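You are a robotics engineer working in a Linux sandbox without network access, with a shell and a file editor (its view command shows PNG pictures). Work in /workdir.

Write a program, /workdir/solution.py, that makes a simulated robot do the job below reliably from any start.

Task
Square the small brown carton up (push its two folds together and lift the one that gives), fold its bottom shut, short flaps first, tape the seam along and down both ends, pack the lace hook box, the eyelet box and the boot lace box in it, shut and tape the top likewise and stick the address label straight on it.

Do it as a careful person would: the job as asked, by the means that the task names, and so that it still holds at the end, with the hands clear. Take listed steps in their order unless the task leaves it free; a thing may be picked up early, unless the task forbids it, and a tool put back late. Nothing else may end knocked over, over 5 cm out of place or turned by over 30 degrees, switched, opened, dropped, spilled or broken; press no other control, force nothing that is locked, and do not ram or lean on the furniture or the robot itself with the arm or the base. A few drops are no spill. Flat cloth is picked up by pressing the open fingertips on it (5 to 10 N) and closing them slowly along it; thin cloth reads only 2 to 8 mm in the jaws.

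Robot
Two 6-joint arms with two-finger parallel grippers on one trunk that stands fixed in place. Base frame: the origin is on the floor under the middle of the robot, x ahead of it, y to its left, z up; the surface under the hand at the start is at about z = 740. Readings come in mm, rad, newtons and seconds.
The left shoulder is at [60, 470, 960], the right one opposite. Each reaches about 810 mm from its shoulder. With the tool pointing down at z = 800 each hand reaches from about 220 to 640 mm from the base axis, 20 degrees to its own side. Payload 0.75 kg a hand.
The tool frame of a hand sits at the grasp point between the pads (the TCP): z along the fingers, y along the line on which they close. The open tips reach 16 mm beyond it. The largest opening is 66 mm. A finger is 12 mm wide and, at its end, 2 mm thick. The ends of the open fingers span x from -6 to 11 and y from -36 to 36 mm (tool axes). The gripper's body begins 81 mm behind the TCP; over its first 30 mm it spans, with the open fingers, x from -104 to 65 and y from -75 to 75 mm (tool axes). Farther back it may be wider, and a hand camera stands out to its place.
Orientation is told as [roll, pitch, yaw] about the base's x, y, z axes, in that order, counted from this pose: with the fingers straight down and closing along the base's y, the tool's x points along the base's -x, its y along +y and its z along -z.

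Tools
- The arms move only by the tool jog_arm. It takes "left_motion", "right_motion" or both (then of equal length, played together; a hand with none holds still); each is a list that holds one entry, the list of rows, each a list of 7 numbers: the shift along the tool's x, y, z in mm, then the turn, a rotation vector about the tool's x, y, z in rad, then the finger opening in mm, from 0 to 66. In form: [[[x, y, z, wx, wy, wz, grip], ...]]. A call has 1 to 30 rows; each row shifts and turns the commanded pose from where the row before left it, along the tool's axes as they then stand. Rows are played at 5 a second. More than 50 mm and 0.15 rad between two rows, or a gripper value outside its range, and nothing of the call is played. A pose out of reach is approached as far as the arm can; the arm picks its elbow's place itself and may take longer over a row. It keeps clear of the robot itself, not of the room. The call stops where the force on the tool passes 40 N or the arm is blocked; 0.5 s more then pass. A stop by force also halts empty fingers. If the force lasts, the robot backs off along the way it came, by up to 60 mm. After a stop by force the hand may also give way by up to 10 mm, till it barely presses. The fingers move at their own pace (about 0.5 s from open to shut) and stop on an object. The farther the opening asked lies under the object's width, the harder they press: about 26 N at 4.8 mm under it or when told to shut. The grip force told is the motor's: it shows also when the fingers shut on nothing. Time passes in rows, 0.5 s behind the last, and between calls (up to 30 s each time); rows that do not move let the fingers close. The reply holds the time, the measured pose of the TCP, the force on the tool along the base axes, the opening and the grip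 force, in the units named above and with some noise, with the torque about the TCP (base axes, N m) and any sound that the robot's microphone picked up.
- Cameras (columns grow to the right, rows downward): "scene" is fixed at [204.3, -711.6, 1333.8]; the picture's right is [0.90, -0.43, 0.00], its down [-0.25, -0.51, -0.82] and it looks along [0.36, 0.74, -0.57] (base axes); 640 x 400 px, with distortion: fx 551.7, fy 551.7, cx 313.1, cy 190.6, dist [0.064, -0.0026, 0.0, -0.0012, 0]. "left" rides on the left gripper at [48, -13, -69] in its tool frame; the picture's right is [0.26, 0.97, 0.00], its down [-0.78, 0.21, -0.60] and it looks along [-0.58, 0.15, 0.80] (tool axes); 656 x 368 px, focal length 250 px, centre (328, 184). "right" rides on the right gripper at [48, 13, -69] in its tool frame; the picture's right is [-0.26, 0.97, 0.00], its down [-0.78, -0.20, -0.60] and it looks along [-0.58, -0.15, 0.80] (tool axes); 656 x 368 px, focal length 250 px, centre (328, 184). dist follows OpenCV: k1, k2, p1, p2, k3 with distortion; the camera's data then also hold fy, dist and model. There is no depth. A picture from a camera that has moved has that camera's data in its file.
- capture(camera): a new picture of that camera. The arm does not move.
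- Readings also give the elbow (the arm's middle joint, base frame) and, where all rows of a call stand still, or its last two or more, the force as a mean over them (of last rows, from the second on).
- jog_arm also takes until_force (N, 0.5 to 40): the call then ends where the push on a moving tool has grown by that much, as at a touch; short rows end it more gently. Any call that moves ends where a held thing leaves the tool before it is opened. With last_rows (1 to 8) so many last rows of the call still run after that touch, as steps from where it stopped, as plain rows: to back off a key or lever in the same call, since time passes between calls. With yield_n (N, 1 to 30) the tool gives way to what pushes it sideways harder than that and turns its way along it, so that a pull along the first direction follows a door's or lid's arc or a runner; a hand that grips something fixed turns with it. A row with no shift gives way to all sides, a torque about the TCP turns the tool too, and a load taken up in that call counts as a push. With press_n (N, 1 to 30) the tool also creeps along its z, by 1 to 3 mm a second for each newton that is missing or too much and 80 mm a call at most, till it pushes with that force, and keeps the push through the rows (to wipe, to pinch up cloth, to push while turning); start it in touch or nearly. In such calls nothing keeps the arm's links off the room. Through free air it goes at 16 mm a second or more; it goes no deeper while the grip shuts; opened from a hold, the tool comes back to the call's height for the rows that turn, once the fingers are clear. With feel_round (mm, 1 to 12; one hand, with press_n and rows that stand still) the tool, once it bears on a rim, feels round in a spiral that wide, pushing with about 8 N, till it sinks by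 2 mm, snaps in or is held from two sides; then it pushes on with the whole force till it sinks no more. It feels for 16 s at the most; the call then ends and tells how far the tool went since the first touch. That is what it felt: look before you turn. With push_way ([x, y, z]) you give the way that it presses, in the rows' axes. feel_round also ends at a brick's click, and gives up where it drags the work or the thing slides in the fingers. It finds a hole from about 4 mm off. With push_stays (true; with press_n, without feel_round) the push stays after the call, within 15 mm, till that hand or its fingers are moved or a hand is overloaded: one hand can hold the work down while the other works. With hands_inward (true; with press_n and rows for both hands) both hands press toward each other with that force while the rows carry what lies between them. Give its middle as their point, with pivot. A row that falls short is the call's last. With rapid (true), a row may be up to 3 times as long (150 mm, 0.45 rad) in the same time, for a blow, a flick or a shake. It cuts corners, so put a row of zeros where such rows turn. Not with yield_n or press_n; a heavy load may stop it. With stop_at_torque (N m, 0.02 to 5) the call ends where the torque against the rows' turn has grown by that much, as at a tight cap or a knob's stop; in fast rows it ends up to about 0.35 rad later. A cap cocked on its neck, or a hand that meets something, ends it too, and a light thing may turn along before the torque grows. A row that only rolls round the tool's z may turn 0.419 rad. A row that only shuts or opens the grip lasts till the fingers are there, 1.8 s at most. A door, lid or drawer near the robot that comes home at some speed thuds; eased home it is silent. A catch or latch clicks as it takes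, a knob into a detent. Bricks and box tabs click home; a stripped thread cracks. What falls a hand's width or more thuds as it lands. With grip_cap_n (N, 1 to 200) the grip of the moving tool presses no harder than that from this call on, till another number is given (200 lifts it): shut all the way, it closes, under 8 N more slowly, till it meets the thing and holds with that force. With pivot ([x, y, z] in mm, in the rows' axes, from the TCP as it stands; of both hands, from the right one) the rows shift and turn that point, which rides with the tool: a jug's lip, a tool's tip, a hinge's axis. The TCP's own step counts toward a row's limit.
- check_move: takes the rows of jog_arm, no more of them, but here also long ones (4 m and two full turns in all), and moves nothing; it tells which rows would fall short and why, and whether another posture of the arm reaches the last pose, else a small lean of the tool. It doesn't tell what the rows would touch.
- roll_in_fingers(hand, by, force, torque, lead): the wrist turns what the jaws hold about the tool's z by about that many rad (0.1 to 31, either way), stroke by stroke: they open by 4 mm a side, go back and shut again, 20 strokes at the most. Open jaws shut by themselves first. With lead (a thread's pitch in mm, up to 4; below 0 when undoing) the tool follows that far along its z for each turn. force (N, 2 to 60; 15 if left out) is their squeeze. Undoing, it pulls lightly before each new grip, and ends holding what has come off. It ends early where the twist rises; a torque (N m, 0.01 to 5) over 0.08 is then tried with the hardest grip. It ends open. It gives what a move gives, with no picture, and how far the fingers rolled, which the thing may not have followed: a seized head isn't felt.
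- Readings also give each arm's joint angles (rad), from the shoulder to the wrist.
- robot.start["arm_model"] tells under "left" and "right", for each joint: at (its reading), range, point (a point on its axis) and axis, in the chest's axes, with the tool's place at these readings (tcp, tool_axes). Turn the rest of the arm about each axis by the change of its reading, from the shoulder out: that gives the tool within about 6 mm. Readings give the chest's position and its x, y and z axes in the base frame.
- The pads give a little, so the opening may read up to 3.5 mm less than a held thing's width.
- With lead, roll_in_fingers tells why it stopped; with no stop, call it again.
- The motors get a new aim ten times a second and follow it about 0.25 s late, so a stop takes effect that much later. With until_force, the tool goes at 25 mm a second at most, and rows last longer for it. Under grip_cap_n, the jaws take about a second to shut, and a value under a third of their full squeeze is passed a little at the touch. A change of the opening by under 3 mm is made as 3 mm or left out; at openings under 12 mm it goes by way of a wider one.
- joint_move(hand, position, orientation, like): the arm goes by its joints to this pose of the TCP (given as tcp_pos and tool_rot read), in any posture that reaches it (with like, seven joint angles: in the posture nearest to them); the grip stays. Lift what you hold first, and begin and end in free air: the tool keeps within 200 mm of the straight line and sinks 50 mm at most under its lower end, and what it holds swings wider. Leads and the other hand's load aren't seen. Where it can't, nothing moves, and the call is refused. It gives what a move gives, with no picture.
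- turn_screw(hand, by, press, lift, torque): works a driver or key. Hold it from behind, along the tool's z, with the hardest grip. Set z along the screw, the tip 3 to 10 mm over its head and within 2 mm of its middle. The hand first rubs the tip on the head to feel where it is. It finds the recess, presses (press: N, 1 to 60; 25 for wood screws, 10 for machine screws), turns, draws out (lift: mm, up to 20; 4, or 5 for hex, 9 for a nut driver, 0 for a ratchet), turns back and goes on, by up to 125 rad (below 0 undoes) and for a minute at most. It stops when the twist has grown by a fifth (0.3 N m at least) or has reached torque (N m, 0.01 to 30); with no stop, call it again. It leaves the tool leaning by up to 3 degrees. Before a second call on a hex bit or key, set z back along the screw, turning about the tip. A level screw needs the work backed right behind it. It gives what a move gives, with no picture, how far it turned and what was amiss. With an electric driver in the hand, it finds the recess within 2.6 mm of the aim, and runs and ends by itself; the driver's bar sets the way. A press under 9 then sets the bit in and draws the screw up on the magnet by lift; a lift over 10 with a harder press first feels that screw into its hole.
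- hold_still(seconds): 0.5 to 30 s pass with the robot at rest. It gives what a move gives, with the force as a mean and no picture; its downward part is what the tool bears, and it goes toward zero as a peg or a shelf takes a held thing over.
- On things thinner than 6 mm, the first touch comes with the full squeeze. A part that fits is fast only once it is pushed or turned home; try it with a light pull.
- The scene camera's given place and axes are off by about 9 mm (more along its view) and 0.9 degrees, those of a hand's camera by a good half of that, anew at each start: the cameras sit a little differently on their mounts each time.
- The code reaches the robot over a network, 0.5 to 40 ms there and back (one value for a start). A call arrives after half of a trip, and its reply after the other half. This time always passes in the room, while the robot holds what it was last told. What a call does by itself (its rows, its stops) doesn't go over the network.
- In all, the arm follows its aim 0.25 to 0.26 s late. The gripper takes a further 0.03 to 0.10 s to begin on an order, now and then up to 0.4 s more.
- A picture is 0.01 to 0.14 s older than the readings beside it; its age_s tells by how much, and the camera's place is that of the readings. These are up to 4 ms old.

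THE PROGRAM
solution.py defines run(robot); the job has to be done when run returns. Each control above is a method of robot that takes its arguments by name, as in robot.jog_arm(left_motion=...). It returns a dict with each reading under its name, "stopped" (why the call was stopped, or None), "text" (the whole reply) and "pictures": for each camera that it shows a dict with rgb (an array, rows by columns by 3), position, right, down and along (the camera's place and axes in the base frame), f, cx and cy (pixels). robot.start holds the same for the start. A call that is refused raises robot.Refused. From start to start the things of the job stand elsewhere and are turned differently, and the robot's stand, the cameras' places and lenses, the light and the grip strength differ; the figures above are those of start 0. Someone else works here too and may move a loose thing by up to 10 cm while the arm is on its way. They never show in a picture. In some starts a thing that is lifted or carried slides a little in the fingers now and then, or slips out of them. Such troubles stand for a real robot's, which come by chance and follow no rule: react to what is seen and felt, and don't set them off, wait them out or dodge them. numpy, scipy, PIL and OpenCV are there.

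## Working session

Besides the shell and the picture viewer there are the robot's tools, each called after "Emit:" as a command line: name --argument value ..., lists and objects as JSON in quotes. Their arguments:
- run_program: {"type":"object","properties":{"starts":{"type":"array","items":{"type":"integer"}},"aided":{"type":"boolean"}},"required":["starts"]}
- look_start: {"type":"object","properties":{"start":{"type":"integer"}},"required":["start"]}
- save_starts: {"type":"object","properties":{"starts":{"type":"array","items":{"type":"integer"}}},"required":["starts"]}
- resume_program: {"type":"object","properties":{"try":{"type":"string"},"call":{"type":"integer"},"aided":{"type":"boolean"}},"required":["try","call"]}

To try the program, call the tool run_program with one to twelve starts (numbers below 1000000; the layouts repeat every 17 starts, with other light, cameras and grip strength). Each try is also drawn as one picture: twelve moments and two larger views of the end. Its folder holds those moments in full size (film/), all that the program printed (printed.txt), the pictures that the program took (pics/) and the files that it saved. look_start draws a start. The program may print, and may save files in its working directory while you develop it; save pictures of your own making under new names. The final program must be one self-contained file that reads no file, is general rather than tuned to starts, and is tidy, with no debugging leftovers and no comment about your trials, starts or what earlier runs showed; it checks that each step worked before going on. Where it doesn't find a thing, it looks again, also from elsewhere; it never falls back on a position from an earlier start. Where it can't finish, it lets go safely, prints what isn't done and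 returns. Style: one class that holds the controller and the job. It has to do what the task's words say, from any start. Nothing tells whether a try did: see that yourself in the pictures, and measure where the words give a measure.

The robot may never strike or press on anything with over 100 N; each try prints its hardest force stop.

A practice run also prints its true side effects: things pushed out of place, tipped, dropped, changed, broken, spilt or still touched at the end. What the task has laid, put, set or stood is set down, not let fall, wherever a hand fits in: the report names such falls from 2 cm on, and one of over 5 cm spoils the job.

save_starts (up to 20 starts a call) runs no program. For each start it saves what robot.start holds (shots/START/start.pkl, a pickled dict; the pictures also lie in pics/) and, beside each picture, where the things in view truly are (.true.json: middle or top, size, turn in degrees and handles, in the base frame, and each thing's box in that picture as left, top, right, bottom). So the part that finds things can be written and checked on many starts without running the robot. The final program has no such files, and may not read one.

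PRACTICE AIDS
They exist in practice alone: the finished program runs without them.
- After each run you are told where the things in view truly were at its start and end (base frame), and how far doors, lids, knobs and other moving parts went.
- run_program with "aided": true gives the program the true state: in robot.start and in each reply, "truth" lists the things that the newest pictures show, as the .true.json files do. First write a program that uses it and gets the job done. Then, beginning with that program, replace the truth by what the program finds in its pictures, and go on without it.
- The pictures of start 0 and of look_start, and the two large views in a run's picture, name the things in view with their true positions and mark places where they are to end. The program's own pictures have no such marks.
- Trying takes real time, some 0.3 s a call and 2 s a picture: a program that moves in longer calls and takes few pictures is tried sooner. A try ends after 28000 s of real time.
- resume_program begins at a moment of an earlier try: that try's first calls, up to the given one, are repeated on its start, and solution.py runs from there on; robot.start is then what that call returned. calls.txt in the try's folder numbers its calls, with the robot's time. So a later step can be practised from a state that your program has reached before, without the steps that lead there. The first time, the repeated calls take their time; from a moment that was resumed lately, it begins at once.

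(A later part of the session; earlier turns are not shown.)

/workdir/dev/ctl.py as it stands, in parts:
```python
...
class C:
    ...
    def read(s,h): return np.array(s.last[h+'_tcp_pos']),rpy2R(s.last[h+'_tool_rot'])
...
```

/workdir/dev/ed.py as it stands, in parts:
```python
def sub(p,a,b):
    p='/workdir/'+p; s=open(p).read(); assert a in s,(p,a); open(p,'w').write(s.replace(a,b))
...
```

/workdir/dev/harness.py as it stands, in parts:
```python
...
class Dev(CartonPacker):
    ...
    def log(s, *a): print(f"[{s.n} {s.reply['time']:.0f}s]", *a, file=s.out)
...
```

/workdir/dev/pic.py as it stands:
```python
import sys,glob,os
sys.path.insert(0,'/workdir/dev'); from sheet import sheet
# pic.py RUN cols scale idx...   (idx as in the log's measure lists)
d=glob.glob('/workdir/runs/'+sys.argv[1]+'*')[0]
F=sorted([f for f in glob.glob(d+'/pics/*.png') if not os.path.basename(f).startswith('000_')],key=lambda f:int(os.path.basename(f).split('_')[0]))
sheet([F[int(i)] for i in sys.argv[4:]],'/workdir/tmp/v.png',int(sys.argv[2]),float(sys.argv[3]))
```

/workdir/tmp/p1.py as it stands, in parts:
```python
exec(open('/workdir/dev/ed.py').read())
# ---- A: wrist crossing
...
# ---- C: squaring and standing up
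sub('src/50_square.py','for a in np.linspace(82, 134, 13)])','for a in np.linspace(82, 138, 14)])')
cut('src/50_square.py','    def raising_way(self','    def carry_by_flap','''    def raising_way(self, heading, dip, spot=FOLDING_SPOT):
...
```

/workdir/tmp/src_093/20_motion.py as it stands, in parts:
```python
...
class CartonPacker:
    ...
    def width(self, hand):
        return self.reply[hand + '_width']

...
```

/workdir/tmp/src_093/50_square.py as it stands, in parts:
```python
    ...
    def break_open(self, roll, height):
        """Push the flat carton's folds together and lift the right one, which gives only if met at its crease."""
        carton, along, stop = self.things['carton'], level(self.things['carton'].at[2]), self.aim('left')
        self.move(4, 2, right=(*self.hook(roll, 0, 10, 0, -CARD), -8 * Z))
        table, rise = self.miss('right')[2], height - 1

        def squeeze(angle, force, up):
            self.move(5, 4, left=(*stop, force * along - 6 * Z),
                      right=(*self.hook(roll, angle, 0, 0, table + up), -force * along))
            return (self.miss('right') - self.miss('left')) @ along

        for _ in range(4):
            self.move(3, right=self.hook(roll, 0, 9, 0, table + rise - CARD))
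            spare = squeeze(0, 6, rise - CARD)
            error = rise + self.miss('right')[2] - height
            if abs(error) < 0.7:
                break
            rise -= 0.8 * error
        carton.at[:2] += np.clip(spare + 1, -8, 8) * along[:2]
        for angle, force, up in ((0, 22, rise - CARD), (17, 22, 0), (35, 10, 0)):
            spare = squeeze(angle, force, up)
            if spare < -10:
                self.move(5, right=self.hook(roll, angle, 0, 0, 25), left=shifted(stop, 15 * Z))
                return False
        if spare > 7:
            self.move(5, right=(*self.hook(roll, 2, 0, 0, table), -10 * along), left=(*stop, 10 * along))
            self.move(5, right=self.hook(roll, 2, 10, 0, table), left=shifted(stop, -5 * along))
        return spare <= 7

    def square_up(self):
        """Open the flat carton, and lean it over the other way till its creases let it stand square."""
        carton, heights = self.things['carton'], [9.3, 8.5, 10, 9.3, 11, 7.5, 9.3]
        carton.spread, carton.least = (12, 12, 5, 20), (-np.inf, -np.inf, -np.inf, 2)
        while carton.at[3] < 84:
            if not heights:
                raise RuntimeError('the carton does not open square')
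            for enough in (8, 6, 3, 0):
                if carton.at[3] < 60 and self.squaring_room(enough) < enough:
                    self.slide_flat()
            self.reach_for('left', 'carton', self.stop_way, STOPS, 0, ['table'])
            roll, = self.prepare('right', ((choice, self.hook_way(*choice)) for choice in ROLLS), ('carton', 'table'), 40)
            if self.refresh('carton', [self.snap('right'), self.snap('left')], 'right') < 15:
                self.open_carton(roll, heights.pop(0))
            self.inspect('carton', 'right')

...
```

```bash
cd /workdir; cat > dev/t28.py <<'E'
import re,glob,sys,numpy as np
for d in sorted(glob.glob('/workdir/runs/09[0-9]_*')+glob.glob('/workdir/runs/089_*')):
    if len(sys.argv)>1 and sys.argv[1] not in d: continue
    try: L=open(d+'/log.txt').read().split('\n')
    except: continue
    att=[];cur=None;W=2;tilt=0
    for l in L:
        m=re.search(r'tilt (\S+) W (\S+)',l)
        if m: tilt=float(m.group(1));W=float(m.group(2))
        if '.break_open' in l or '.squeeze' in l:
            r=re.search(r'R tip\[\s*(\S+)\s+(\S+)\s+([^\]]+)\]\s*m\[\s*(\S+)\s+(\S+)\s+([^\]]+)\] F\[[^\]]*\]( w(\S+) g(\S+))?',l)
            if '.break_open' in l and ' L tip' not in l and (cur is None or cur['done']):
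                cur=dict(z0=float(r.group(3)),sq=[],done=False,W0=W);att.append(cur)
            elif '.squeeze' in l and cur and r:
                cur['sq'].append((round(float(r.group(3))-cur['z0'],1),float(r.group(9) or 0),W,tilt))
        elif cur and ('measure' in l or 'open_carton' in l and cur['sq']): cur['done']=True
    print(d[-12:],len(att))
    for a in att: print('     z0',a['z0'],'n',len(a['sq']),a['sq'][-4:])
E
python3 dev/t28.py | cut -c1-170
```

```text
/089_start11 1
     z0 748.4 n 0 []
/089_start12 3
     z0 746.6 n 0 []
     z0 743.5 n 0 []
     z0 744.8 n 0 []
/089_start16 2
     z0 747.9 n 0 []
     z0 747.9 n 0 []
/089_start19 1
     z0 748.6 n 0 []
/089_start20 2
     z0 747.8 n 0 []
     z0 747.5 n 0 []
/089_start23 1
     z0 747.8 n 0 []
/089_start26 1
     z0 748.5 n 0 []
/089_start27 1
     z0 749.6 n 0 []
/089_start32 1
     z0 746.9 n 0 []
s/089_start4 1
     z0 749.3 n 0 []
s/089_start7 1
     z0 748.4 n 0 []
s/089_start8 3
     z0 747.3 n 0 []
     z0 747.2 n 0 []
     z0 747.2 n 0 []
090_start101 2
     z0 747.8 n 5 [(8.8, 0.0, 2.0, 0.0), (9.0, 7.2, 2.0, 0.0), (48.3, 8.8, 2.0, 7.0), (90.7, 8.1, 2.1, 14.0)]
     z0 747.6 n 4 [(8.2, 2.8, 2.0, 0.0), (8.9, 8.5, 2.1, 0.0), (47.4, 7.1, 18.2, 0.0), (87.6, 2.7, 36.8, 0.0)]
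090_start102 1
     z0 748.2 n 5 [(10.0, 2.0, 2.0, 0.0), (12.1, 6.6, 2.0, 0.0), (50.5, 5.4, 18.7, 0.0), (88.6, 2.6, 36.4, 0.0)]
090_start103 1
     z0 749.3 n 7 [(9.2, 1.5, 2.0, 0.0), (9.6, 8.1, 2.0, 0.0), (46.2, 6.8, 17.1, 0.0), (87.3, 3.1, 36.2, 0.0)]
090_start104 1
     z0 748.6 n 5 [(9.9, 1.5, 2.0, 0.0), (10.4, 6.1, 2.0, 0.0), (48.8, 6.7, 2.0, 6.0), (87.9, 2.8, 35.9, 0.0)]
090_start105 1
     z0 748.6 n 4 [(9.4, 2.0, 2.0, 0.0), (10.4, 7.7, 2.0, 0.0), (49.3, 6.5, 18.3, 0.0), (88.0, 2.6, 36.6, 0.0)]
090_start107 1
     z0 747.6 n 7 [(8.9, 0.0, 2.0, 0.0), (9.5, 7.1, 2.0, 0.0), (50.6, 5.7, 19.1, 0.0), (89.1, 0.0, 37.2, 0.0)]
090_start109 1
     z0 748.3 n 4 [(10.0, 2.1, 2.0, 0.0), (9.8, 7.9, 2.0, 0.0), (46.5, 7.1, 17.4, 0.0), (87.0, 3.0, 36.1, 0.0)]
090_start111 1
     z0 748.4 n 6 [(8.8, 2.8, 2.0, 0.0), (9.9, 9.0, 2.4, 0.0), (46.9, 6.4, 17.8, 0.0), (86.5, 2.2, 35.8, 0.0)]
090_start113 1
     z0 748.1 n 7 [(8.8, 3.0, 2.0, 0.0), (9.8, 9.0, 2.0, 0.0), (51.3, 6.8, 19.3, 0.0), (89.4, 2.7, 37.3, 0.0)]
090_start115 2
     z0 746.2 n 5 [(7.6, 0.0, 2.0, 0.0), (7.9, 2.3, 2.0, 0.0), (12.3, 0.0, 2.0, 0.0), (13.6, 0.0, 2.0, 0.0)]
     z0 746.3 n 4 [(9.0, 0.0, 2.0, 0.0), (9.7, 6.2, 2.0, 0.0), (48.6, 4.5, 18.2, 0.0), (86.9, 3.1, 36.2, 0.0)]
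090_start116 1
     z0 748.6 n 5 [(9.3, 0.0, 2.0, 0.0), (10.1, 7.0, 2.0, 0.0), (49.7, 5.7, 18.7, 0.0), (89.0, 2.0, 36.6, 0.0)]
090_start117 2
     z0 745.4 n 5 [(9.2, 1.7, 2.0, 1.0), (11.0, 7.5, 2.0, 1.0), (51.4, 7.4, 2.0, 8.0), (92.3, 5.7, 2.0, 15.0)]
     z0 745.6 n 5 [(8.4, 2.1, 2.0, 0.0), (10.5, 8.3, 2.3, 0.0), (52.6, 5.9, 20.2, 0.0), (92.0, 2.0, 38.8, 0.0)]
091_start119 1
     z0 747.9 n 5 [(9.2, 2.4, 2.0, 0.0), (11.7, 7.0, 3.1, 0.0), (49.1, 6.4, 18.8, 0.0), (89.3, 2.7, 37.8, 0.0)]
091_start123 1
     z0 748.6 n 5 [(9.7, 0.0, 2.0, 0.0), (10.1, 6.1, 2.0, 0.0), (46.2, 6.7, 16.9, 0.0), (86.9, 3.1, 35.8, 0.0)]
091_start124 1
     z0 749.2 n 5 [(10.0, 0.0, 2.0, 0.0), (10.3, 7.2, 2.0, 0.0), (47.6, 6.0, 17.4, 0.0), (86.9, 1.7, 35.9, 0.0)]
091_start125 1
     z0 749.1 n 5 [(9.2, 2.1, 2.0, 0.0), (9.9, 8.4, 2.0, 0.0), (51.5, 7.1, 19.5, 0.0), (89.8, 3.3, 37.5, 0.0)]
091_start126 1
     z0 748.2 n 7 [(7.9, 0.0, 2.0, 0.0), (8.3, 7.9, 2.2, 0.0), (48.5, 6.3, 18.9, 0.0), (86.6, 2.2, 36.7, 0.0)]
091_start127 1
     z0 747.4 n 7 [(10.7, 1.4, 2.0, 0.0), (10.5, 7.5, 2.0, 0.0), (46.9, 7.4, 17.1, 0.0), (88.0, 2.7, 36.3, 0.0)]
091_start128 1
     z0 749.0 n 6 [(9.1, 2.5, 2.0, 0.0), (9.8, 7.5, 2.6, 0.0), (49.0, 6.0, 18.8, 0.0), (87.0, 2.1, 36.5, 0.0)]
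091_start129 1
     z0 748.7 n 7 [(10.7, 3.1, 2.0, 0.0), (9.9, 8.1, 2.0, 0.0), (50.1, 6.8, 18.9, 0.0), (88.3, 2.2, 36.7, 0.0)]
091_start130 1
     z0 748.7 n 7 [(11.3, 2.6, 2.0, 0.0), (10.6, 6.7, 2.0, 0.0), (48.9, 6.2, 17.9, 0.0), (87.4, 3.3, 35.8, 0.0)]
091_start131 1
     z0 747.5 n 4 [(9.7, 2.3, 2.0, 0.0), (10.6, 7.3, 2.0, 0.0), (48.5, 6.4, 17.9, 0.0), (87.8, 2.8, 36.2, 0.0)]
091_start132 1
     z0 746.2 n 5 [(10.0, 2.2, 2.0, 0.0), (10.4, 8.4, 2.0, 0.0), (47.6, 7.0, 17.5, 0.0), (89.0, 2.5, 36.9, 0.0)]
091_start134 1
     z0 746.9 n 6 [(9.5, 0.0, 2.0, 0.0), (11.0, 7.4, 2.0, 0.0), (54.3, 5.6, 20.4, 0.0), (89.9, 2.0, 37.2, 0.0)]
092_start124 0
093_start136 1
     z0 749.1 n 4 [(9.8, 2.0, 2.0, 0.0), (12.4, 7.0, 3.0, 0.0), (51.4, 5.7, 19.3, 0.0), (89.1, 2.6, 37.2, 0.0)]
093_start137 1
     z0 748.5 n 6 [(9.3, 0.0, 2.0, 0.0), (9.3, 6.6, 2.0, 0.0), (48.5, 6.9, 18.1, 0.0), (88.7, 3.1, 36.9, 0.0)]
093_start139 1
     z0 747.5 n 5 [(9.5, 2.2, 2.0, 0.0), (10.2, 8.7, 2.0, 0.0), (47.6, 7.0, 17.5, 0.0), (86.5, 2.3, 35.5, 0.0)]
093_start141 1
     z0 748.2 n 7 [(8.6, 0.0, 2.0, 0.0), (9.7, 7.8, 2.1, 0.0), (52.4, 6.1, 20.1, 0.0), (91.0, 2.8, 38.6, 0.0)]
093_start142 1
     z0 747.3 n 5 [(9.6, 0.0, 2.0, 0.0), (10.5, 7.4, 2.0, 0.0), (52.0, 8.0, 2.0, 7.0), (88.0, 3.2, 36.7, 0.0)]
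093_start143 19
     z0 749.2 n 7 [(8.1, 1.8, 2.0, 1.0), (8.3, 9.2, 2.0, 1.0), (45.9, 8.8, 2.0, 5.0), (85.6, 9.6, 2.0, 12.0)]
     z0 749.4 n 5 [(7.9, 1.9, 2.0, 0.0), (8.6, 7.3, 2.0, 1.0), (46.7, 7.8, 2.0, 6.0), (85.7, 8.4, 2.0, 12.0)]
     z0 749.3 n 6 [(12.1, 1.7, 7.1, 0.0), (9.2, 0.0, 8.1, 0.0), (11.1, 7.9, 9.2, 0.0), (55.8, 6.6, 29.0, 0.0)]
     z0 749.4 n 6 [(10.0, 0.0, 6.3, 1.0), (8.7, 0.0, 6.5, 1.0), (9.4, 6.9, 9.0, 1.0), (52.2, 5.6, 27.8, 1.0)]
     z0 749.3 n 4 [(13.1, 0.0, 5.9, 0.0), (10.4, 0.0, 6.5, 0.0), (12.4, 5.2, 9.7, 0.0), (52.4, 5.9, 27.3, 0.0)]
     z0 749.5 n 4 [(13.3, 0.0, 6.7, 0.0), (7.0, 0.0, 6.3, 0.0), (7.7, 7.0, 7.1, 0.0), (55.5, 4.9, 28.8, 0.0)]
     z0 749.7 n 6 [(10.7, 1.7, 5.6, 1.0), (8.0, 0.0, 5.7, 1.0), (9.6, 6.1, 9.4, 1.0), (52.4, 4.3, 28.1, 1.0)]
     z0 749.5 n 6 [(11.2, 0.0, 7.5, 1.0), (8.4, 0.0, 7.6, 1.0), (9.9, 6.8, 9.4, 1.0), (52.9, 5.7, 28.3, 1.0)]
     z0 749.5 n 5 [(7.8, 0.0, 5.5, 1.0), (9.0, 0.0, 5.6, 1.0), (11.4, 4.4, 9.9, 1.0), (52.1, 4.0, 27.9, 1.0)]
     z0 749.3 n 6 [(11.0, 0.0, 6.8, 0.0), (10.7, 0.0, 6.8, 0.0), (12.0, 6.7, 9.4, 0.0), (52.8, 5.2, 27.4, 0.0)]
     z0 749.7 n 4 [(14.3, 0.0, 6.7, 0.0), (8.9, 0.0, 7.5, 0.0), (10.7, 6.9, 9.1, 0.0), (55.7, 5.1, 29.0, 0.0)]
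     z0 749.4 n 6 [(12.0, 1.6, 6.7, 1.0), (9.8, 0.0, 6.8, 1.0), (12.0, 6.9, 10.2, 1.0), (53.0, 6.2, 28.2, 1.0)]
     z0 749.5 n 5 [(6.5, 0.0, 6.8, 1.0), (7.6, 0.0, 6.8, 1.0), (9.0, 6.7, 9.0, 1.0), (51.9, 6.5, 28.0, 1.0)]
     z0 749.6 n 4 [(10.5, 1.0, 6.3, 1.0), (8.7, 0.0, 6.6, 1.0), (9.9, 6.8, 9.1, 1.0), (51.3, 5.8, 27.6, 1.0)]
     z0 749.5 n 4 [(11.6, 1.4, 7.0, 0.0), (8.8, 0.0, 8.0, 0.0), (10.6, 7.0, 8.9, 0.0), (54.3, 7.5, 28.2, 0.0)]
     z0 749.2 n 6 [(6.5, 0.0, 6.5, 0.0), (9.3, 0.0, 6.7, 0.0), (10.0, 6.3, 8.5, 0.0), (52.4, 7.1, 27.2, 0.0)]
     z0 749.5 n 4 [(11.5, 0.0, 6.0, 1.0), (10.0, 0.0, 6.0, 1.0), (10.6, 5.5, 9.8, 1.0), (51.2, 4.9, 27.4, 1.0)]
     z0 749.2 n 4 [(10.9, 0.0, 6.5, 0.0), (9.0, 0.0, 6.6, 0.0), (10.2, 5.5, 8.6, 0.0), (51.7, 5.3, 26.8, 0.0)]
     z0 749.3 n 6 [(9.2, 0.0, 6.3, 0.0), (14.3, 0.0, 7.6, 0.0), (12.4, 6.1, 9.7, 0.0), (51.3, 5.7, 26.7, 0.0)]
093_start146 2
     z0 748.9 n 0 []
     z0 749.3 n 6 [(9.6, 0.0, 2.0, 0.0), (10.0, 9.3, 2.0, 0.0), (50.1, 7.0, 18.8, 0.0), (89.3, 0.0, 37.3, 0.0)]
093_start147 1
     z0 748.3 n 7 [(8.3, 2.1, 2.0, 0.0), (9.9, 7.8, 2.4, 0.0), (48.7, 7.1, 18.6, 0.0), (86.8, 3.0, 36.4, 0.0)]
093_start149 1
     z0 747.7 n 4 [(9.7, 2.3, 2.0, 0.0), (10.2, 7.7, 2.0, 0.0), (47.6, 7.1, 17.6, 0.0), (88.2, 3.1, 36.7, 0.0)]
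093_start150 1
     z0 748.8 n 6 [(8.9, 0.0, 2.0, 0.0), (9.5, 6.7, 2.0, 0.0), (49.4, 5.0, 18.6, 0.0), (87.5, 1.9, 34.2, 1.0)]
093_start151 1
     z0 745.6 n 6 [(9.3, 0.0, 2.0, 0.0), (11.2, 8.9, 2.4, 0.0), (50.5, 5.8, 18.8, 0.0), (88.9, 2.4, 36.7, 0.0)]
093_start152 1
     z0 747.9 n 4 [(9.1, 3.2, 2.0, 0.0), (9.8, 7.3, 2.1, 0.0), (46.2, 7.2, 17.1, 0.0), (86.8, 2.2, 36.0, 0.0)]
```

```bash
cd /workdir; python3 - <<'E'
exec(open('/workdir/dev/ed.py').read())
sub('src/50_square.py',"            if spare < -10:\n","            if spare < -10 and self.width('right') < 41:\n")
sub('src/50_square.py',"[9.3, 8.5, 10, 9.3, 11, 7.5, 9.3]","[9.5, 10.3, 9, 11, 8.2, 9.5, 10.3]")
E
W=210 dev/lg.sh 093_start136 "===== tape1" | grep -v "\.fold_both" | head -150
```

```text
[259] ===== tape1
[263] measure tape gun [61, 62] from [486.5 -460.8 17.6 769] to [486.8 -460.6 18.1 769] sup 0.80 sh 0.94 TRUE [494.0, -461.0, 769.0] 18.0 tilt 0
[263] choose right ((45, 55), 180) room 15 [12 34 60 41 106 67]
[264] choose left ((38, 36), 0) room 54 [72 21 84 -35 29 45]
[266] .face_flaps:1309 L tip[321.5 -106.5 964] m[1.3 -0.5 1] F[-5 13 1] R tip[454.3 -226.6 961.6] m[-0.4 -1.5 -1.4] F[20 4 0] 
[270] .shut_long_flaps:1371 L tip[345.3 -139.6 960.3] m[-2.9 0.7 6.2] F[-9 19 1] R tip[434.5 -199.3 954.9] m[7.5 -8.2 0.2] F[21 -0 2] TRUE [393.4 -154.8 861] -141.0 tilt 90 W 87.2 {leftB: 94, frontB: 32, backB:
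[271] .shut_long_flaps:1377 L tip[335.4 -129 958.9] m[-4.6 1.3 -1.7] F[2 -12 -2] R tip[423.8 -186.8 935] m[8.6 -10.1 2.8] F[21 -0 2] TRUE [378.4 -136.1 862] -140.0 tilt 90 W 87.2 {leftB: 94, frontB: 40, backB: 
[272] .shut_long_flaps:1377 L tip[333.3 -126.7 963.9] m[-3.7 -0.1 2.1] F[2 -11 -2] R tip[419 -180.9 909.8] m[6.3 -7.3 0] F[5 -5 7] TRUE [369.5 -125 862] -140.0 tilt 90 W 87.3 {leftB: 94, frontB: 45, backB: 6, r
[273] .shut_long_flaps:1377 L tip[362.3 -160 929.6] m[0.2 -2.7 17.3] F[-0 0 7] R tip[413 -173.2 908.1] m[0.3 0.4 -1.7] F[1 -1 4] TRUE [354.5 -109 860] -140.0 tilt 87 W 87.3 {leftB: 94, frontB: 64, backB: 6, rig
[274] .shut_long_flaps:1379 L tip[352.4 -180.5 927.6] m[0.2 -1 12.5] F[-8 13 6] TRUE [361.2 -107.1 861] -146.0 tilt 90 W 89.1 {leftB: 94, frontB: 64, backB: 3, rightB: 92}
[275] .shut_long_flaps:1380 L tip[354.1 -198.5 929.6] m[-1.8 -1.4 14.5] F[-11 20 5] TRUE [363.6 -117.5 866] -145.0 tilt 92 W 90.4 {leftB: 94, frontB: 64, backB: -8, rightB: 92, backT: 4}
[276] .shut_long_flaps:1381 L tip[351.6 -194.9 906] m[-4.3 2.1 -9.1] F[1 -4 20] TRUE [366.6 -117.2 861] -147.0 tilt 90 W 91.5 {leftB: 94, frontB: 82, rightB: 110, backT: 5}
[280] measure carton [63, 64] from [394.3 -159.7 39.2 86.3 90 90 90 90] to [363.8 -113.2 33.9 92.3 81.6 78.4 90 90] sup 0.84 sh 0.84 TRUE [367.3 -117.4 861] -147.0 tilt 90 W 91.2 {leftB: 94, frontB: 83, rightB:
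[280] choose right (24,) room 11 [-26 11 152 -55 -44 17]
[282] measure tape gun [65] from [486.8 -460.6 18.1 769] to [484.3 -462.6 16.5 769] sup 0.64 sh 0.90 TRUE [494.0, -461.0, 769.0] 18.0 tilt 0
[283] .fetch_gun:1423 L tip[351.7 -194.7 905] m[-4.2 2.3 -10.1] F[-2 1 18] R tip[418.8 -501.2 766.3] m[-0.7 -1.2 0.5] F[-4 0 8] TRUE [367.2 -117.4 861] -147.0 tilt 90 W 91.1 {leftB: 94, frontB: 84, rightB: 113,
[286] .fetch_gun:1425 L tip[351.6 -194.7 904.9] m[-4.3 2.3 -10.2] F[-3 1 19] R tip[422.8 -498.5 752.5] m[-0.5 0.4 -1.3] F[-4 -0 8] 
[287] .fetch_gun:1426 L tip[351.7 -194.7 904.9] m[-4.2 2.3 -10.2] F[-2 1 19] R tip[444.4 -491.8 752] m[-0 0.8 -1.8] F[-9 0 8] 
[288] .fetch_gun:1428 L tip[351.7 -193.7 900.4] m[-4.2 3.3 -14.7] F[-0 -2 17] R tip[434.7 -491.7 748.8] m[-2.8 3.1 -5] F[6 0 -3] TRUE [367.2 -117.4 861] -147.0 tilt 90 W 91.1 {leftB: 94, frontB: 91, rightB: 124
[290] .fingers:498 L tip[351.8 -193.3 899.8] m[-4 3.7 -15.3] F[-0 -2 18] R tip[437.1 -495.7 754.2] m[-0.3 -0.9 0.4] F[4 -3 -4] w21.6 g33.5 TRUE [367.1 -117.5 861] -147.0 tilt 90 W 91.0 {leftB: 94, frontB: 91, r
[291] .fetch_gun:1436 L tip[352 -193.2 899.8] m[-3.9 3.8 -15.3] F[-0 -1 19] R tip[643.7 -470 834.9] m[1 -1.5 2.9] F[7 -3 -15] w21.6 g32.8 ROLLER[49.6 -448.9 -77.1] turned[1.4 -0.8 0.5] axle[5.2 57] 
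[291] choose right (75, -45) room 22 [38 21 55 27 78 88]
[291] TROUBLE tape1 there is no free way for the right arm @shut_and_tape>start_tape>prepare>travel>route
[294] .set_down:487 L tip[352.1 -192.9 899.6] m[-3.8 4.1 -15.5] F[-1 -0 19] R tip[636.2 -469.7 793] m[1.8 1.2 -0] F[-4 2 5] w21.6 g33.0 ROLLER[42.4 -445.2 -117] turned[0.3 -1 0.3] axle[-1.1 57.3] TRUE [367 -116
[298] .set_down:490 L tip[352.2 -192.9 899.6] m[-3.7 4.1 -15.5] F[0 1 18] R tip[633.5 -468 784.8] m[-0.9 3 -0.2] F[-2 3 5] w21.6 g33.0 ROLLER[41.6 -441.2 -127.2] turned[0.8 -0.6 0.8] axle[-0.7 57.3] 
[299] .set_down:490 L tip[352.2 -192.8 899.6] m[-3.7 4.2 -15.5] F[-1 -1 18] R tip[632.9 -469.1 782.1] m[-1.5 1.9 1.1] F[-5 2 6] w21.6 g33.5 ROLLER[40.1 -441.6 -130.2] turned[0.8 -0.5 0.6] axle[-0.7 57.3] 
[300] .set_down:490 L tip[352.2 -192.8 899.6] m[-3.7 4.2 -15.5] F[0 0 18] R tip[632.2 -468.4 777.4] m[-2.1 2.6 0.4] F[-4 1 7] w21.6 g32.7 ROLLER[39.6 -442.2 -134.2] turned[0.8 -0.6 0.3] axle[-0.7 57.3] 
[301] .set_down:490 L tip[352.2 -192.8 899.6] m[-3.7 4.2 -15.5] F[-1 1 19] R tip[633 -469.1 773.8] m[-1.3 1.9 0.8] F[-4 0 7] w21.6 g32.9 ROLLER[40.9 -442.1 -138.2] turned[0.8 -0.6 0.6] axle[-0.7 57.3] 
[302] .set_down:490 L tip[352.2 -192.8 899.6] m[-3.6 4.2 -15.5] F[-2 0 20] R tip[632.8 -469.1 770.1] m[-1.5 1.9 1.1] F[-3 -1 6] w21.6 g32.2 ROLLER[40.1 -441.6 -142.2] turned[0.8 -0.6 0.6] axle[-0.7 57.3] 
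[303] .set_down:490 L tip[352.2 -192.8 899.5] m[-3.6 4.2 -15.6] F[-1 -0 18] R tip[633.4 -470.6 767.4] m[-0.9 0.4 2.4] F[-2 -1 6] w21.6 g33.4 ROLLER[39.9 -443.6 -142] turned[0.2 -1.1 0.6] axle[-1.1 57.3] 
[304] .fingers:498 L tip[352.4 -192.6 899.3] m[-3.5 4.4 -15.8] F[-1 -1 20] R tip[428 -497.8 753.3] m[-0.5 -0.4 1.9] F[-4 -1 9] 
[305] .return_gun:1561 L tip[352.3 -192.6 899.3] m[-3.6 4.4 -15.8] F[-1 2 19] R tip[418.2 -496.9 766.4] m[-2.7 2.7 -0.9] F[4 1 -15] 
[306] .return_gun:1562 L tip[352.4 -192.6 899.3] m[-3.5 4.4 -15.8] F[-1 1 19] R tip[415.7 -498.8 837.6] m[-3.2 1.4 -2.7] F[6 -2 -11] 
[308] .fingers:498 L tip[352.4 -192.5 899.2] m[-3.5 4.5 -15.9] F[-1 0 19] TRUE [366.9 -116.6 861] -147.0 tilt 90 W 90.8 {leftB: 94, frontB: 91, rightB: 125, backT: 4}
[311] .fingers:498 R tip[287.4 -699.6 1105.2] m[3.6 0.8 5.5] F[4 -2 -1] TRUE [369.1 -120.2 861] -147.0 tilt 90 W 90.0 {leftB: 94, frontB: 53, rightB: 92}
[314] .fingers:498 L tip[382.2 473.8 1097.5] m[1.1 3.8 -2.2] F[8 -0 3] 
[323] measure carton [66, 67, 68] from [363.8 -113.2 33.9 92.3 81.6 78.4 90 90] to [364.7 -122.8 31.2 89.2 96.6 60.6 59.6 80] sup 0.68 sh 0.98 TRUE [369.1 -120.2 861] -147.0 tilt 90 W 90.0 {leftB: 94, frontB: 5
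[323] ===== tape1
[327] measure tape gun [69, 70] from [484.3 -462.6 16.5 769] to [485.6 -461.5 16.5 769] sup 0.80 sh 0.95 TRUE [492.0, -461.0, 769.0] 16.0 tilt 0
[327] choose right ((45, 55), 180) room 71 [16 23 78 43 93 71]
[328] choose left ((38, 36), 0) room 13 [70 11 100 -26 20 31]
[330] .face_flaps:1309 L tip[297.5 -60 962.7] m[1.8 1.1 -0.3] F[-4 11 1] R tip[418.2 -194.2 962.2] m[-0.4 0 -0.8] F[3 -1 4] 
[334] .shut_long_flaps:1371 L tip[318.3 -98.5 953.4] m[-0.3 0.5 -0.7] F[-5 13 3] R tip[397.2 -158.8 954] m[1.3 -2.1 -0.7] F[16 5 0] TRUE [353.8 -98 861] -148.0 tilt 90 W 89.8 {leftB: 94, frontB: 54, rightB: 92}
[335] .shut_long_flaps:1377 L tip[311.8 -87.4 957.3] m[-0.1 0.4 -3.3] F[6 -14 -2] R tip[385.9 -143.2 930.7] m[-0.3 -2.4 -1.4] F[3 0 4] TRUE [343.5 -81.2 861] -148.0 tilt 90 W 89.5 {leftB: 94, frontB: 55, rightB
[336] .shut_long_flaps:1377 L tip[308.7 -83.6 957.3] m[-0.7 0.3 -4.5] F[6 -15 -2] R tip[383.3 -138.1 908.7] m[-0.8 -0.7 -1] F[3 1 5] TRUE [339 -75.5 861] -148.0 tilt 90 W 89.0 {leftB: 94, frontB: 53, rightB: 92
[337] .shut_long_flaps:1377 L tip[329.1 -120.1 918.3] m[-0.9 -2.3 6] F[-1 -0 5] R tip[382.6 -138.4 907.5] m[-1.6 -1 -2.3] F[1 0 4] TRUE [337 -73.5 861] -148.0 tilt 90 W 89.0 {leftB: 94, frontB: 76, rightB: 92, 
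[338] .shut_long_flaps:1379 L tip[316.6 -138.2 917] m[-3 -1.2 1.9] F[-7 10 4] TRUE [329.5 -69.9 861] -151.0 tilt 90 W 89.7 {leftB: 94, frontB: 76, rightB: 92, frontT: 3}
[339] .shut_long_flaps:1380 L tip[318.4 -154.2 918.4] m[-3.2 0.1 3.3] F[-10 17 6] w65.3 g0.0 TRUE [333.5 -81.9 863] -152.0 tilt 91 W 90.8 {leftB: 94, frontB: 74, backB: -5, rightB: 92, frontT: 3, backT: 3}
[340] .shut_long_flaps:1381 L tip[318 -152.6 905.6] m[-3.6 1.8 -9.5] F[0 1 20] TRUE [335 -82.2 861] -152.0 tilt 90 W 90.3 {leftB: 94, frontB: 85, rightB: 106, frontT: 3, backT: 3}
[344] measure carton [71, 72] from [364.7 -122.8 31.2 89.2 90 90 90 90] to [330.9 -78.6 27.8 91 90 90 90 30] sup 0.69 sh 0.92 TRUE [334 -82.2 861] -152.0 tilt 90 W 90.3 {leftB: 94, frontB: 91, rightB: 117, back
[344] choose right (24,) room 11 [-25 10 154 -52 -44 15]
[346] measure tape gun [73] from [485.6 -461.5 16.5 769] to [482.9 -462.5 15 769] sup 0.61 sh 0.90 TRUE [492.0, -461.0, 769.0] 16.0 tilt 0
[347] .fetch_gun:1423 L tip[318.4 -151.4 899.4] m[-3.3 3 -15.7] F[-1 2 19] R tip[415.2 -497.5 766.8] m[-2 0.7 1.1] F[-4 -0 8] TRUE [334 -81.2 861] -152.0 tilt 90 W 90.3 {leftB: 94, frontB: 91, rightB: 117, back
[349] .fetch_gun:1425 L tip[318.4 -151.4 899.4] m[-3.3 3 -15.7] F[-1 2 21] R tip[422.2 -497.7 753] m[1.2 -0.5 -0.8] F[-4 0 9] 
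[350] .fetch_gun:1426 L tip[318.5 -151.4 899.3] m[-3.1 3 -15.8] F[-1 2 21] R tip[443.1 -494 752] m[0.9 -2.5 -1.8] F[-8 0 8] 
[351] .fetch_gun:1428 L tip[318.4 -151.4 899.3] m[-3.2 3 -15.8] F[-0 1 19] R tip[434.3 -493 749.3] m[-0.9 0.4 -4.5] F[6 -1 -1] 
[354] .fingers:498 L tip[318.4 -151.3 899.3] m[-3.2 3.1 -15.8] F[-0 3 20] R tip[435.1 -493 754.1] m[-0.1 0.4 0.3] F[2 -1 -1] w21.6 g33.2 
[355] .fetch_gun:1436 L tip[318.4 -151.1 899.2] m[-3.3 3.2 -15.9] F[-1 2 20] R tip[640.4 -473.2 832.8] m[-0.7 -0.8 0.8] F[7 -1 -16] w21.6 g32.7 ROLLER[96 -489 -77.8] turned[-1.2 -0.7 0.8] axle[6.3 56.9] TRUE [3
[355] WHY [joint5@26/34, joint5@26/34, joint5@26/33, joint5@26/34, joint5@26/34, joint5@26/33, joint5@25/33, joint5@25/33]
[355] choose right None room -inf 0.0 0.1s
[355] TROUBLE tape1 there is no room for the right hand @shut_and_tape>start_tape>prepare
[358] .set_down:487 L tip[318.4 -151.1 899.2] m[-3.2 3.2 -15.9] F[0 1 20] R tip[632 -469.9 792.4] m[-0.7 4.7 -0.6] F[-4 3 6] w21.6 g32.4 ROLLER[88.6 -483.1 -118.1] turned[-0.5 -0.8 0.5] axle[-0.6 57.3] 
[362] .set_down:490 L tip[318.4 -151.1 899.2] m[-3.2 3.2 -15.9] F[0 1 21] R tip[634.4 -475 788.8] m[1.7 -0.4 3.8] F[-4 1 6] w21.6 g32.8 ROLLER[89.2 -488.2 -122] turned[0.4 -0.9 0.7] axle[-1.1 57.3] 
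[363] .set_down:490 L tip[318.4 -151.1 899.2] m[-3.2 3.2 -15.9] F[0 2 20] R tip[633.9 -474.4 784] m[1.2 0.2 3] F[-4 2 6] w21.6 g33.0 ROLLER[89 -486.5 -127.1] turned[-0.5 -0.6 0.8] axle[-0.6 57.3] 
[364] .set_down:490 L tip[318.4 -151.1 899.2] m[-3.2 3.2 -15.9] F[0 2 20] R tip[634.1 -474.4 779.9] m[1.4 0.2 2.9] F[-4 0 6] w21.6 g32.7 ROLLER[88.5 -487.4 -131.1] turned[-0.4 -0.6 0.7] axle[-0.6 57.3] 
[365] .set_down:490 L tip[318.4 -151.1 899.2] m[-3.2 3.2 -15.9] F[-0 1 20] R tip[633.6 -473.8 776.6] m[0.9 0.8 3.6] F[-3 3 7] w21.6 g32.7 ROLLER[89 -486.5 -135.1] turned[-0.4 -0.6 0.7] axle[-0.6 57.3] 
[366] .set_down:490 L tip[318.4 -151.1 899.2] m[-3.2 3.2 -15.9] F[-0 2 21] R tip[632.8 -473.8 771.6] m[0.1 0.8 2.6] F[-3 1 6] w21.6 g33.4 ROLLER[88.1 -486 -139.1] turned[-0.4 -0.7 0.7] axle[-0.6 57.3] 
[367] .set_down:490 L tip[318.4 -151.1 899.2] m[-3.2 3.2 -15.9] F[-1 2 21] R tip[633.6 -474 768.8] m[0.9 0.6 3.8] F[-3 4 6] w21.6 g33.3 ROLLER[89.4 -485.8 -142] turned[0.5 -0.9 0.9] axle[-1.1 57.3] 
[368] .fingers:498 L tip[318.5 -151.1 899.1] m[-3.1 3.3 -16] F[-1 2 21] R tip[428.4 -496.3 754.9] m[2.1 -0.5 3.5] F[-6 2 10] TRUE [333.9 -81.2 861] -152.0 tilt 90 W 90.2 {leftB: 94, frontB: 91, rightB: 117, bac
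[369] .return_gun:1561 L tip[318.5 -151.1 899.1] m[-3.1 3.3 -16] F[0 2 21] R tip[417.5 -496.9 767.7] m[-1 1 0.3] F[3 0 -13] TRUE [334.9 -81.2 861] -152.0 tilt 90 W 90.2 {leftB: 94, frontB: 91, rightB: 117, back
[370] .return_gun:1562 L tip[318.5 -151.1 899.1] m[-3.1 3.3 -16] F[-1 2 20] R tip[414.8 -496.6 839.7] m[-1.8 1.8 -0.6] F[7 -3 -10] 
[372] .fingers:498 L tip[318.6 -151.1 899.1] m[-3 3.3 -16] F[-1 1 20] 
[375] .fingers:498 R tip[285.5 -696.7 1103.4] m[1.8 3.6 3.7] F[1 -4 1] TRUE [336.6 -85.9 861] -153.0 tilt 90 W 90.0 {leftB: 94, frontB: 53, rightB: 92}
[378] .fingers:498 L tip[380.9 468.6 1096.2] m[-0.2 -1.4 -3.5] F[7 -0 2] 
[387] measure carton [74, 75, 76] from [330.9 -78.6 27.8 91 90 90 90 30] to [332.9 -87 27.5 89.4 90 56.2 59.4 82.3] sup 0.70 sh 0.98 TRUE [336.6 -85.9 861] -153.0 tilt 90 W 90.0 {leftB: 94, frontB: 53, rightB: 
[387] ===== tape1
[391] measure tape gun [77, 78] from [482.9 -462.5 15 769] to [485.6 -460.6 16.4 769] sup 0.82 sh 0.95 TRUE [492.0, -460.0, 769.0] 16.0 tilt 0
[391] choose right ((45, 55), 180) room 79 [21 16 89 45 84 75]
[392] WHY [straight@8/9]
[392] choose left ((38, 36), 0) room -8 [69 2 111 -20 16 24]
[394] .face_flaps:1309 L tip[266.1 -19.8 963] m[-1.8 1.2 -0] F[-1 4 4] R tip[380 -160.3 960] m[-2.1 1.4 -3] F[2 -0 4] 
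[397] .shut_long_flaps:1371 L tip[291.7 -60.7 956.5] m[3.3 -0.5 2.4] F[-4 12 2] R tip[367.7 -123.3 959.8] m[5.8 -0.5 5.1] F[4 -0 1] TRUE [326.4 -64.5 861] -152.0 tilt 88 W 89.7 {leftB: 94, frontB: 54, rightB: 9
[398] .shut_long_flaps:1377 L tip[285.8 -49.4 958.2] m[3.4 -0.7 -2.4] F[5 -13 -4] R tip[356.7 -108 932.2] m[3.3 -1.8 0] F[1 -2 3] TRUE [316 -44.7 861] -152.0 tilt 90 W 89.4 {leftB: 94, frontB: 53, rightB: 92}
[399] .shut_long_flaps:1377 L tip[281.1 -44.9 958.3] m[1 -0.4 -3.5] F[3 -12 -4] R tip[354.4 -104 911.5] m[2.9 -1.3 1.7] F[3 1 4] TRUE [312.9 -39.7 861] -152.0 tilt 90 W 89.3 {leftB: 94, frontB: 53, rightB: 92}
[400] .shut_long_flaps:1377 L tip[300.1 -82 916.1] m[1.6 -2.3 3.8] F[-0 1 3] R tip[353.7 -104.1 909.5] m[2.2 -1.4 -0.3] F[1 -0 4] TRUE [310.9 -35.7 861] -152.0 tilt 90 W 89.3 {leftB: 94, frontB: 78, rightB: 92,
[400] TROUBLE tape1 the left arm cannot reach its place @shut_and_tape>shut_long_flaps>move
[401] .fingers:498 R tip[353.3 -103.2 909.6] m[1.8 -0.5 -0.1] F[-1 -2 3] TRUE [310.9 -34.7 861] -152.0 tilt 90 W 89.3 {leftB: 94, frontB: 78, rightB: 92, frontT: 3}
[404] .fingers:498 L tip[300.1 -81.1 913.7] m[1.6 -1.3 1.4] F[1 -0 1] TRUE [309.8 -33.8 861] -152.0 tilt 90 W 89.2 {leftB: 94, frontB: 79, rightB: 92, frontT: 2}
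[407] .fingers:498 R tip[282.8 -700.4 1096.5] m[-0.9 -0.1 -3.1] F[4 -6 5] TRUE [309.6 -32.9 861] -152.0 tilt 90 W 89.0 {leftB: 94, frontB: 53, rightB: 92}
[410] .fingers:498 L tip[380.8 470.9 1098.4] m[-0.3 0.9 -1.2] F[2 -1 1] 
[419] measure carton [79, 80, 81] from [332.9 -87 27.5 89.4 90 56.2 59.4 82.3] to [306 -34.1 27.5 88.8 1 81.7 59 81.5] sup 0.86 sh 0.99 TRUE [309.6 -32.9 861] -152.0 tilt 90 W 89.0 {leftB: 94, frontB: 53, right
[419] ===== tape1
[423] measure tape gun [82, 83] from [485.6 -460.6 16.4 769] to [486 -460.3 16.5 769] sup 0.81 sh 0.94 TRUE [492.0, -460.0, 769.0] 16.0 tilt 0
[423] choose right ((45, 55), 180) room 82 [29 16 90 46 78 80]
[424] WHY [straight@7/9]
[424] choose left ((38, 36), 0) room -7 [71 -8 123 -26 15 30]
[426] .face_flaps:1309 L tip[240.6 31.7 963] m[-0.9 -0.5 -0] F[-1 -0 5] R tip[355.2 -110.8 958.7] m[0.5 -1.7 -4.3] F[3 1 5] 
[430] .shut_long_flaps:1371 L tip[263.7 -8.4 955.1] m[1.8 -1.3 1] F[-4 10 2] R tip[336 -70.2 957.9] m[1.6 0 3.2] F[-8 -10 -0] TRUE [300.2 -17.1 860] -152.0 tilt 83 W 88.6 {leftB: 94, frontB: 59, rightB: 92}
[431] .shut_long_flaps:1377 L tip[257.8 4.5 959.5] m[1.8 0.1 -1.1] F[4 -12 -4] R tip[327.1 -53.2 936.5] m[1.3 0.4 4.3] F[-7 -10 1] TRUE [292.4 8.9 860] -140.0 tilt 81 W 87.2 {leftB: 93, frontB: 59, rightB: 92}
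[432] .shut_long_flaps:1377 L tip[255.5 7.9 959.7] m[1.7 -0.7 -2.1] F[6 -12 -4] R tip[334.9 -52.6 922.6] m[10.9 -2.5 12.8] F[7 -7 14] w49.4 g0.1 TRUE [293.7 10.1 860] -141.0 tilt 84 W 88.5 {leftB: 93, frontB: 5
[433] .shut_long_flaps:1377 L tip[276 -27.9 918.6] m[4 -1.3 6.3] F[3 -5 5] R tip[334.4 -52.3 920.1] m[10.5 -2.2 10.4] F[7 -5 12] w49.4 g0.1 TRUE [292.9 11.3 859] -140.0 tilt 85 W 87.7 {leftB: 93, frontB: 85, ri
[433] TROUBLE tape1 the left arm cannot reach its place @shut_and_tape>shut_long_flaps>move
[434] .fingers:498 R tip[336.7 -54 921.2] m[12.8 -3.9 11.5] F[-3 -3 -1] TRUE [293.4 10.2 859] -141.0 tilt 85 W 87.2 {leftB: 93, frontB: 88, rightB: 93, frontT: 10}
[437] .fingers:498 L tip[277 -25.7 915.7] m[4.9 0.9 3.4] F[2 -1 -0] TRUE [292.4 10.4 861] -142.0 tilt 81 W 87.2 {leftB: 93, frontB: 89, rightB: 102, frontT: 3}
[440] .fingers:498 R tip[283.7 -703.8 1098.1] m[-0 -3.5 -1.5] F[3 -5 0] TRUE [299.9 -7.8 861] -150.0 tilt 90 W 87.2 {leftB: 93, frontB: 53, rightB: 92}
[443] .fingers:498 L tip[380.9 471.1 1095.3] m[-0.3 1.1 -4.4] F[3 2 3] 
[452] measure carton [84, 85, 86] from [306 -34.1 27.5 88.8 1 81.7 59 81.5] to [296.7 -8.4 29.4 86.9 0.3 83.1 58.5 80.2] sup 0.88 sh 0.99 TRUE [299.9 -7.8 861] -150.0 tilt 90 W 87.2 {leftB: 93, frontB: 53, righ
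[452] GAVE UP tape1
[452] END real 1590
```

```bash
cd /workdir; cat src/80_job.py; cat dev/j3.py
```

```text
    # -------------------------------------------------------------------------------------------------- the job

    def steps(self):
        return [('finding the things', self.survey),
                ('making room', self.push_board),
                ('squaring the carton up', self.square_up),
                ('standing the carton on its top flaps', self.stand_up),
                ('folding the short bottom flaps', self.start_short_flaps),
                ('creasing the short bottom flaps', self.crease_short_flaps),
                ('placing the carton for taping', partial(self.shift_carton, BOTTOM_SPOT)),
                ('shutting and taping the bottom', self.shut_and_tape),
                ('turning the carton over', self.turn_over),
                ('placing the carton for packing', partial(self.shift_carton, TOP_SPOT)),
                *((f'packing the {name}', partial(self.pack, name)) for name in GOODS),
                ('folding the short top flaps', self.crease_short_flaps),
                ('shutting and taping the top', self.shut_and_tape),
                ('sticking the label on', self.stick_label)]

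    def let_go(self, hand):
        """Put back what the hand holds, or else open it where it is, and take it out of the way."""
        arm = self.arm[hand]
        if arm.held and self.width(hand) < 12:
            self.put_down(hand)
        if not arm.held and self.width(hand) > 1:
            self.fingers(hand, min(66, self.width(hand) + 12))
        with suppress(RuntimeError):
            self.withdraw(hand)
        if arm.held:
            name, thing = arm.held
            self.return_gun() if name == 'tape gun' else self.lay_down(hand, thing.at)
        self.park(hand)

    def recover(self):
        """After a step has failed: free both hands, and see how the carton now stands."""
        for hand in ('right', 'left') * 2:
            with suppress(Exception):
                self.let_go(hand)
        if 'carton' in self.things:
            with suppress(Exception):
                self.inspect('carton', 'right', 'left')

    def attempt(self, title, step):
        for self.retries in range(4):
            try:
                step()
                return True
            except Exception as trouble:
                print(f'Trouble in {title}: {trouble}.')
                self.recover()
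        return False

    def work(self):
        steps = self.steps()
        while steps and self.attempt(*steps[0]):
            steps.pop(0)
        print('Not done: ' + '; '.join(title for title, _ in steps) + '.' if steps else 'The carton is packed and labelled.')
STOP = os.environ.get('X', None) or open('/workdir/tmp/stop').read().strip()
NAMES = 'survey room square stand short crease1 shift1 tape1 turn shift2 pack0 pack1 pack2 crease2 tape2 label'.split()
def steps(s): return [(n, f) for n, (_, f) in zip(NAMES, s.steps())]
def key(r): return '%.1f_%.0f_%.0f' % (r['time'], r['left_tcp_pos'][0] * 10, r['right_tcp_pos'][1] * 10)
def job(s):
    S = steps(s); names = [n for n, _ in S]; first = 0
    if s.robot.start['time'] > 1:
        f = min(glob.glob('/workdir/tmp/ck/*.pkl'), key=lambda f: np.abs(np.array(os.path.basename(f).split('_')[:3], float) - np.array(key(s.robot.start).split('_'), float)) @ [1, 1, 1] - os.path.getmtime(f) * 1e-7)
        s.load(f); first = names.index(f[:-4].split('_')[-1]) + 1; s.log('LOADED', f)
    for name, fn in S[first:]:
        def step():
            s.stage = name; s.log('=====', name)
            try: fn()
            except Exception as e:
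                s.log("TROUBLE", name, e if isinstance(e, RuntimeError) else repr(e) + traceback.format_exc()[-300:], '@' + '>'.join(f.name for f in traceback.extract_tb(e.__traceback__)[1:6] if f.name not in ('follow', 'play'))); s.dump(); raise
        if not s.attempt(name, step): s.log('GAVE UP', name); break
        s.wait(0.5); s.save('/workdir/tmp/ck/' + key(s.reply) + '_' + name); s.dump()
        if name == STOP: break
```

```bash
cd /workdir; grep -E "^\[(25[0-9]|26[0-9]|27[0-7]) " runs/093_start136/log.txt | sed -E 's/ +/ /g' | cut -c1-330; python3 dev/pic.py 093_start136 3 0.6 58 59 60 63 64 66
```

```text
[250 589s] .fingers:498 R tip[435.1 -216.3 925.8] m[1.5 -1.2 -2.2] F[3 2 5] TRUE [ 397.4 -159.1 861. ] -140.0 tilt 90 W 87.2 {'leftB': 94, 'rightB': 92}
[251 591s] .shift_carton:1273 R tip[432 -212.1 1010.6] m[0.7 0.1 2.7] F[1 0 -7] 
[258 606s] measure carton [58, 59, 60] from [ 389. -160. 39. 88. 2.6 90. -3.6 76.6] to [ 394.3 -159.7 39.2 86.3 2.3 90. 1. 89.4] sup 0.89 sh 0.98 TRUE [ 397.4 -159.1 861. ] -140.0 tilt 90 W 87.2 {'leftB': 94, 'rightB': 92}
[259 607s] SAVED /workdir/tmp/ck/607.3_3759_-7048_shift1 call 259
[259 607s] ===== tape1
[263 613s] measure tape gun [61, 62] from [ 486.5 -460.8 17.6 769. ] to [ 486.8 -460.6 18.1 769. ] sup 0.80 sh 0.94 TRUE [494.0, -461.0, 769.0] 18.0 tilt 0
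[263 613s] choose right ((45, 55), 180) room 15 [ 12. 34. 60. 41. 106. 67.] 0.0s
[264 617s] choose left ((38, 36), 0) room 54 [ 72. 21. 84. -35. 29. 45.] 0.0s
[266 622s] .face_flaps:1309 L tip[321.5 -106.5 964 ] m[1.3 -0.5 1 ] F[-5 13 1] R tip[454.3 -226.6 961.6] m[-0.4 -1.5 -1.4] F[20 4 0] 
[267 623s] .settle:483 L tip[321.2 -106.7 961.6] m[1 -0.7 -1.4] F[-1 0 4] R tip[453.8 -225.4 962.2] m[-0.9 -0.2 -0.8] F[4 2 -4] 
[268 624s] .settle:483 L tip[320.6 -104 957.5] m[0.4 2.1 -5.5] F[ 5 -12 -3] 
[269 625s] .settle:483 L tip[320.9 -105.7 963 ] m[0.7 0.3 0 ] F[ 4 -11 -3] 
[270 627s] .shut_long_flaps:1371 L tip[345.3 -139.6 960.3] m[-2.9 0.7 6.2] F[-9 19 1] R tip[434.5 -199.3 954.9] m[7.5 -8.2 0.2] F[21 -0 2] TRUE [ 393.4 -154.8 861. ] -141.0 tilt 90 W 87.2 {'leftB': 94, 'frontB': 32, 'backB': 18, 'rightB': 92, 'frontT': 4}
[271 629s] .shut_long_flaps:1377 L tip[335.4 -129 958.9] m[-4.6 1.3 -1.7] F[ 2 -12 -2] R tip[423.8 -186.8 935 ] m[ 8.6 -10.1 2.8] F[21 -0 2] TRUE [ 378.4 -136.1 862. ] -140.0 tilt 90 W 87.2 {'leftB': 94, 'frontB': 40, 'backB': 17, 'rightB': 92}
[272 632s] .shut_long_flaps:1377 L tip[333.3 -126.7 963.9] m[-3.7 -0.1 2.1] F[ 2 -11 -2] R tip[419 -180.9 909.8] m[6.3 -7.3 0 ] F[5 -5 7] TRUE [ 369.5 -125. 862. ] -140.0 tilt 90 W 87.3 {'leftB': 94, 'frontB': 45, 'backB': 6, 'rightB': 92}
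[273 636s] .shut_long_flaps:1377 L tip[362.3 -160 929.6] m[0.2 -2.7 17.3] F[-0 0 7] R tip[413 -173.2 908.1] m[0.3 0.4 -1.7] F[1 -1 4] TRUE [ 354.5 -109. 860. ] -140.0 tilt 87 W 87.3 {'leftB': 94, 'frontB': 64, 'backB': 6, 'rightB': 92}
[274 637s] .shut_long_flaps:1379 L tip[352.4 -180.5 927.6] m[0.2 -1 12.5] F[-8 13 6] TRUE [ 361.2 -107.1 861. ] -146.0 tilt 90 W 89.1 {'leftB': 94, 'frontB': 64, 'backB': 3, 'rightB': 92}
[275 638s] .shut_long_flaps:1380 L tip[354.1 -198.5 929.6] m[-1.8 -1.4 14.5] F[-11 20 5] TRUE [ 363.6 -117.5 866. ] -145.0 tilt 92 W 90.4 {'leftB': 94, 'frontB': 64, 'backB': -8, 'rightB': 92, 'backT': 4}
[276 640s] .shut_long_flaps:1381 L tip[351.6 -194.9 906 ] m[-4.3 2.1 -9.1] F[1 -4 20] TRUE [ 366.6 -117.2 861. ] -147.0 tilt 90 W 91.5 {'leftB': 94, 'frontB': 82, 'rightB': 110, 'backT': 5}
```

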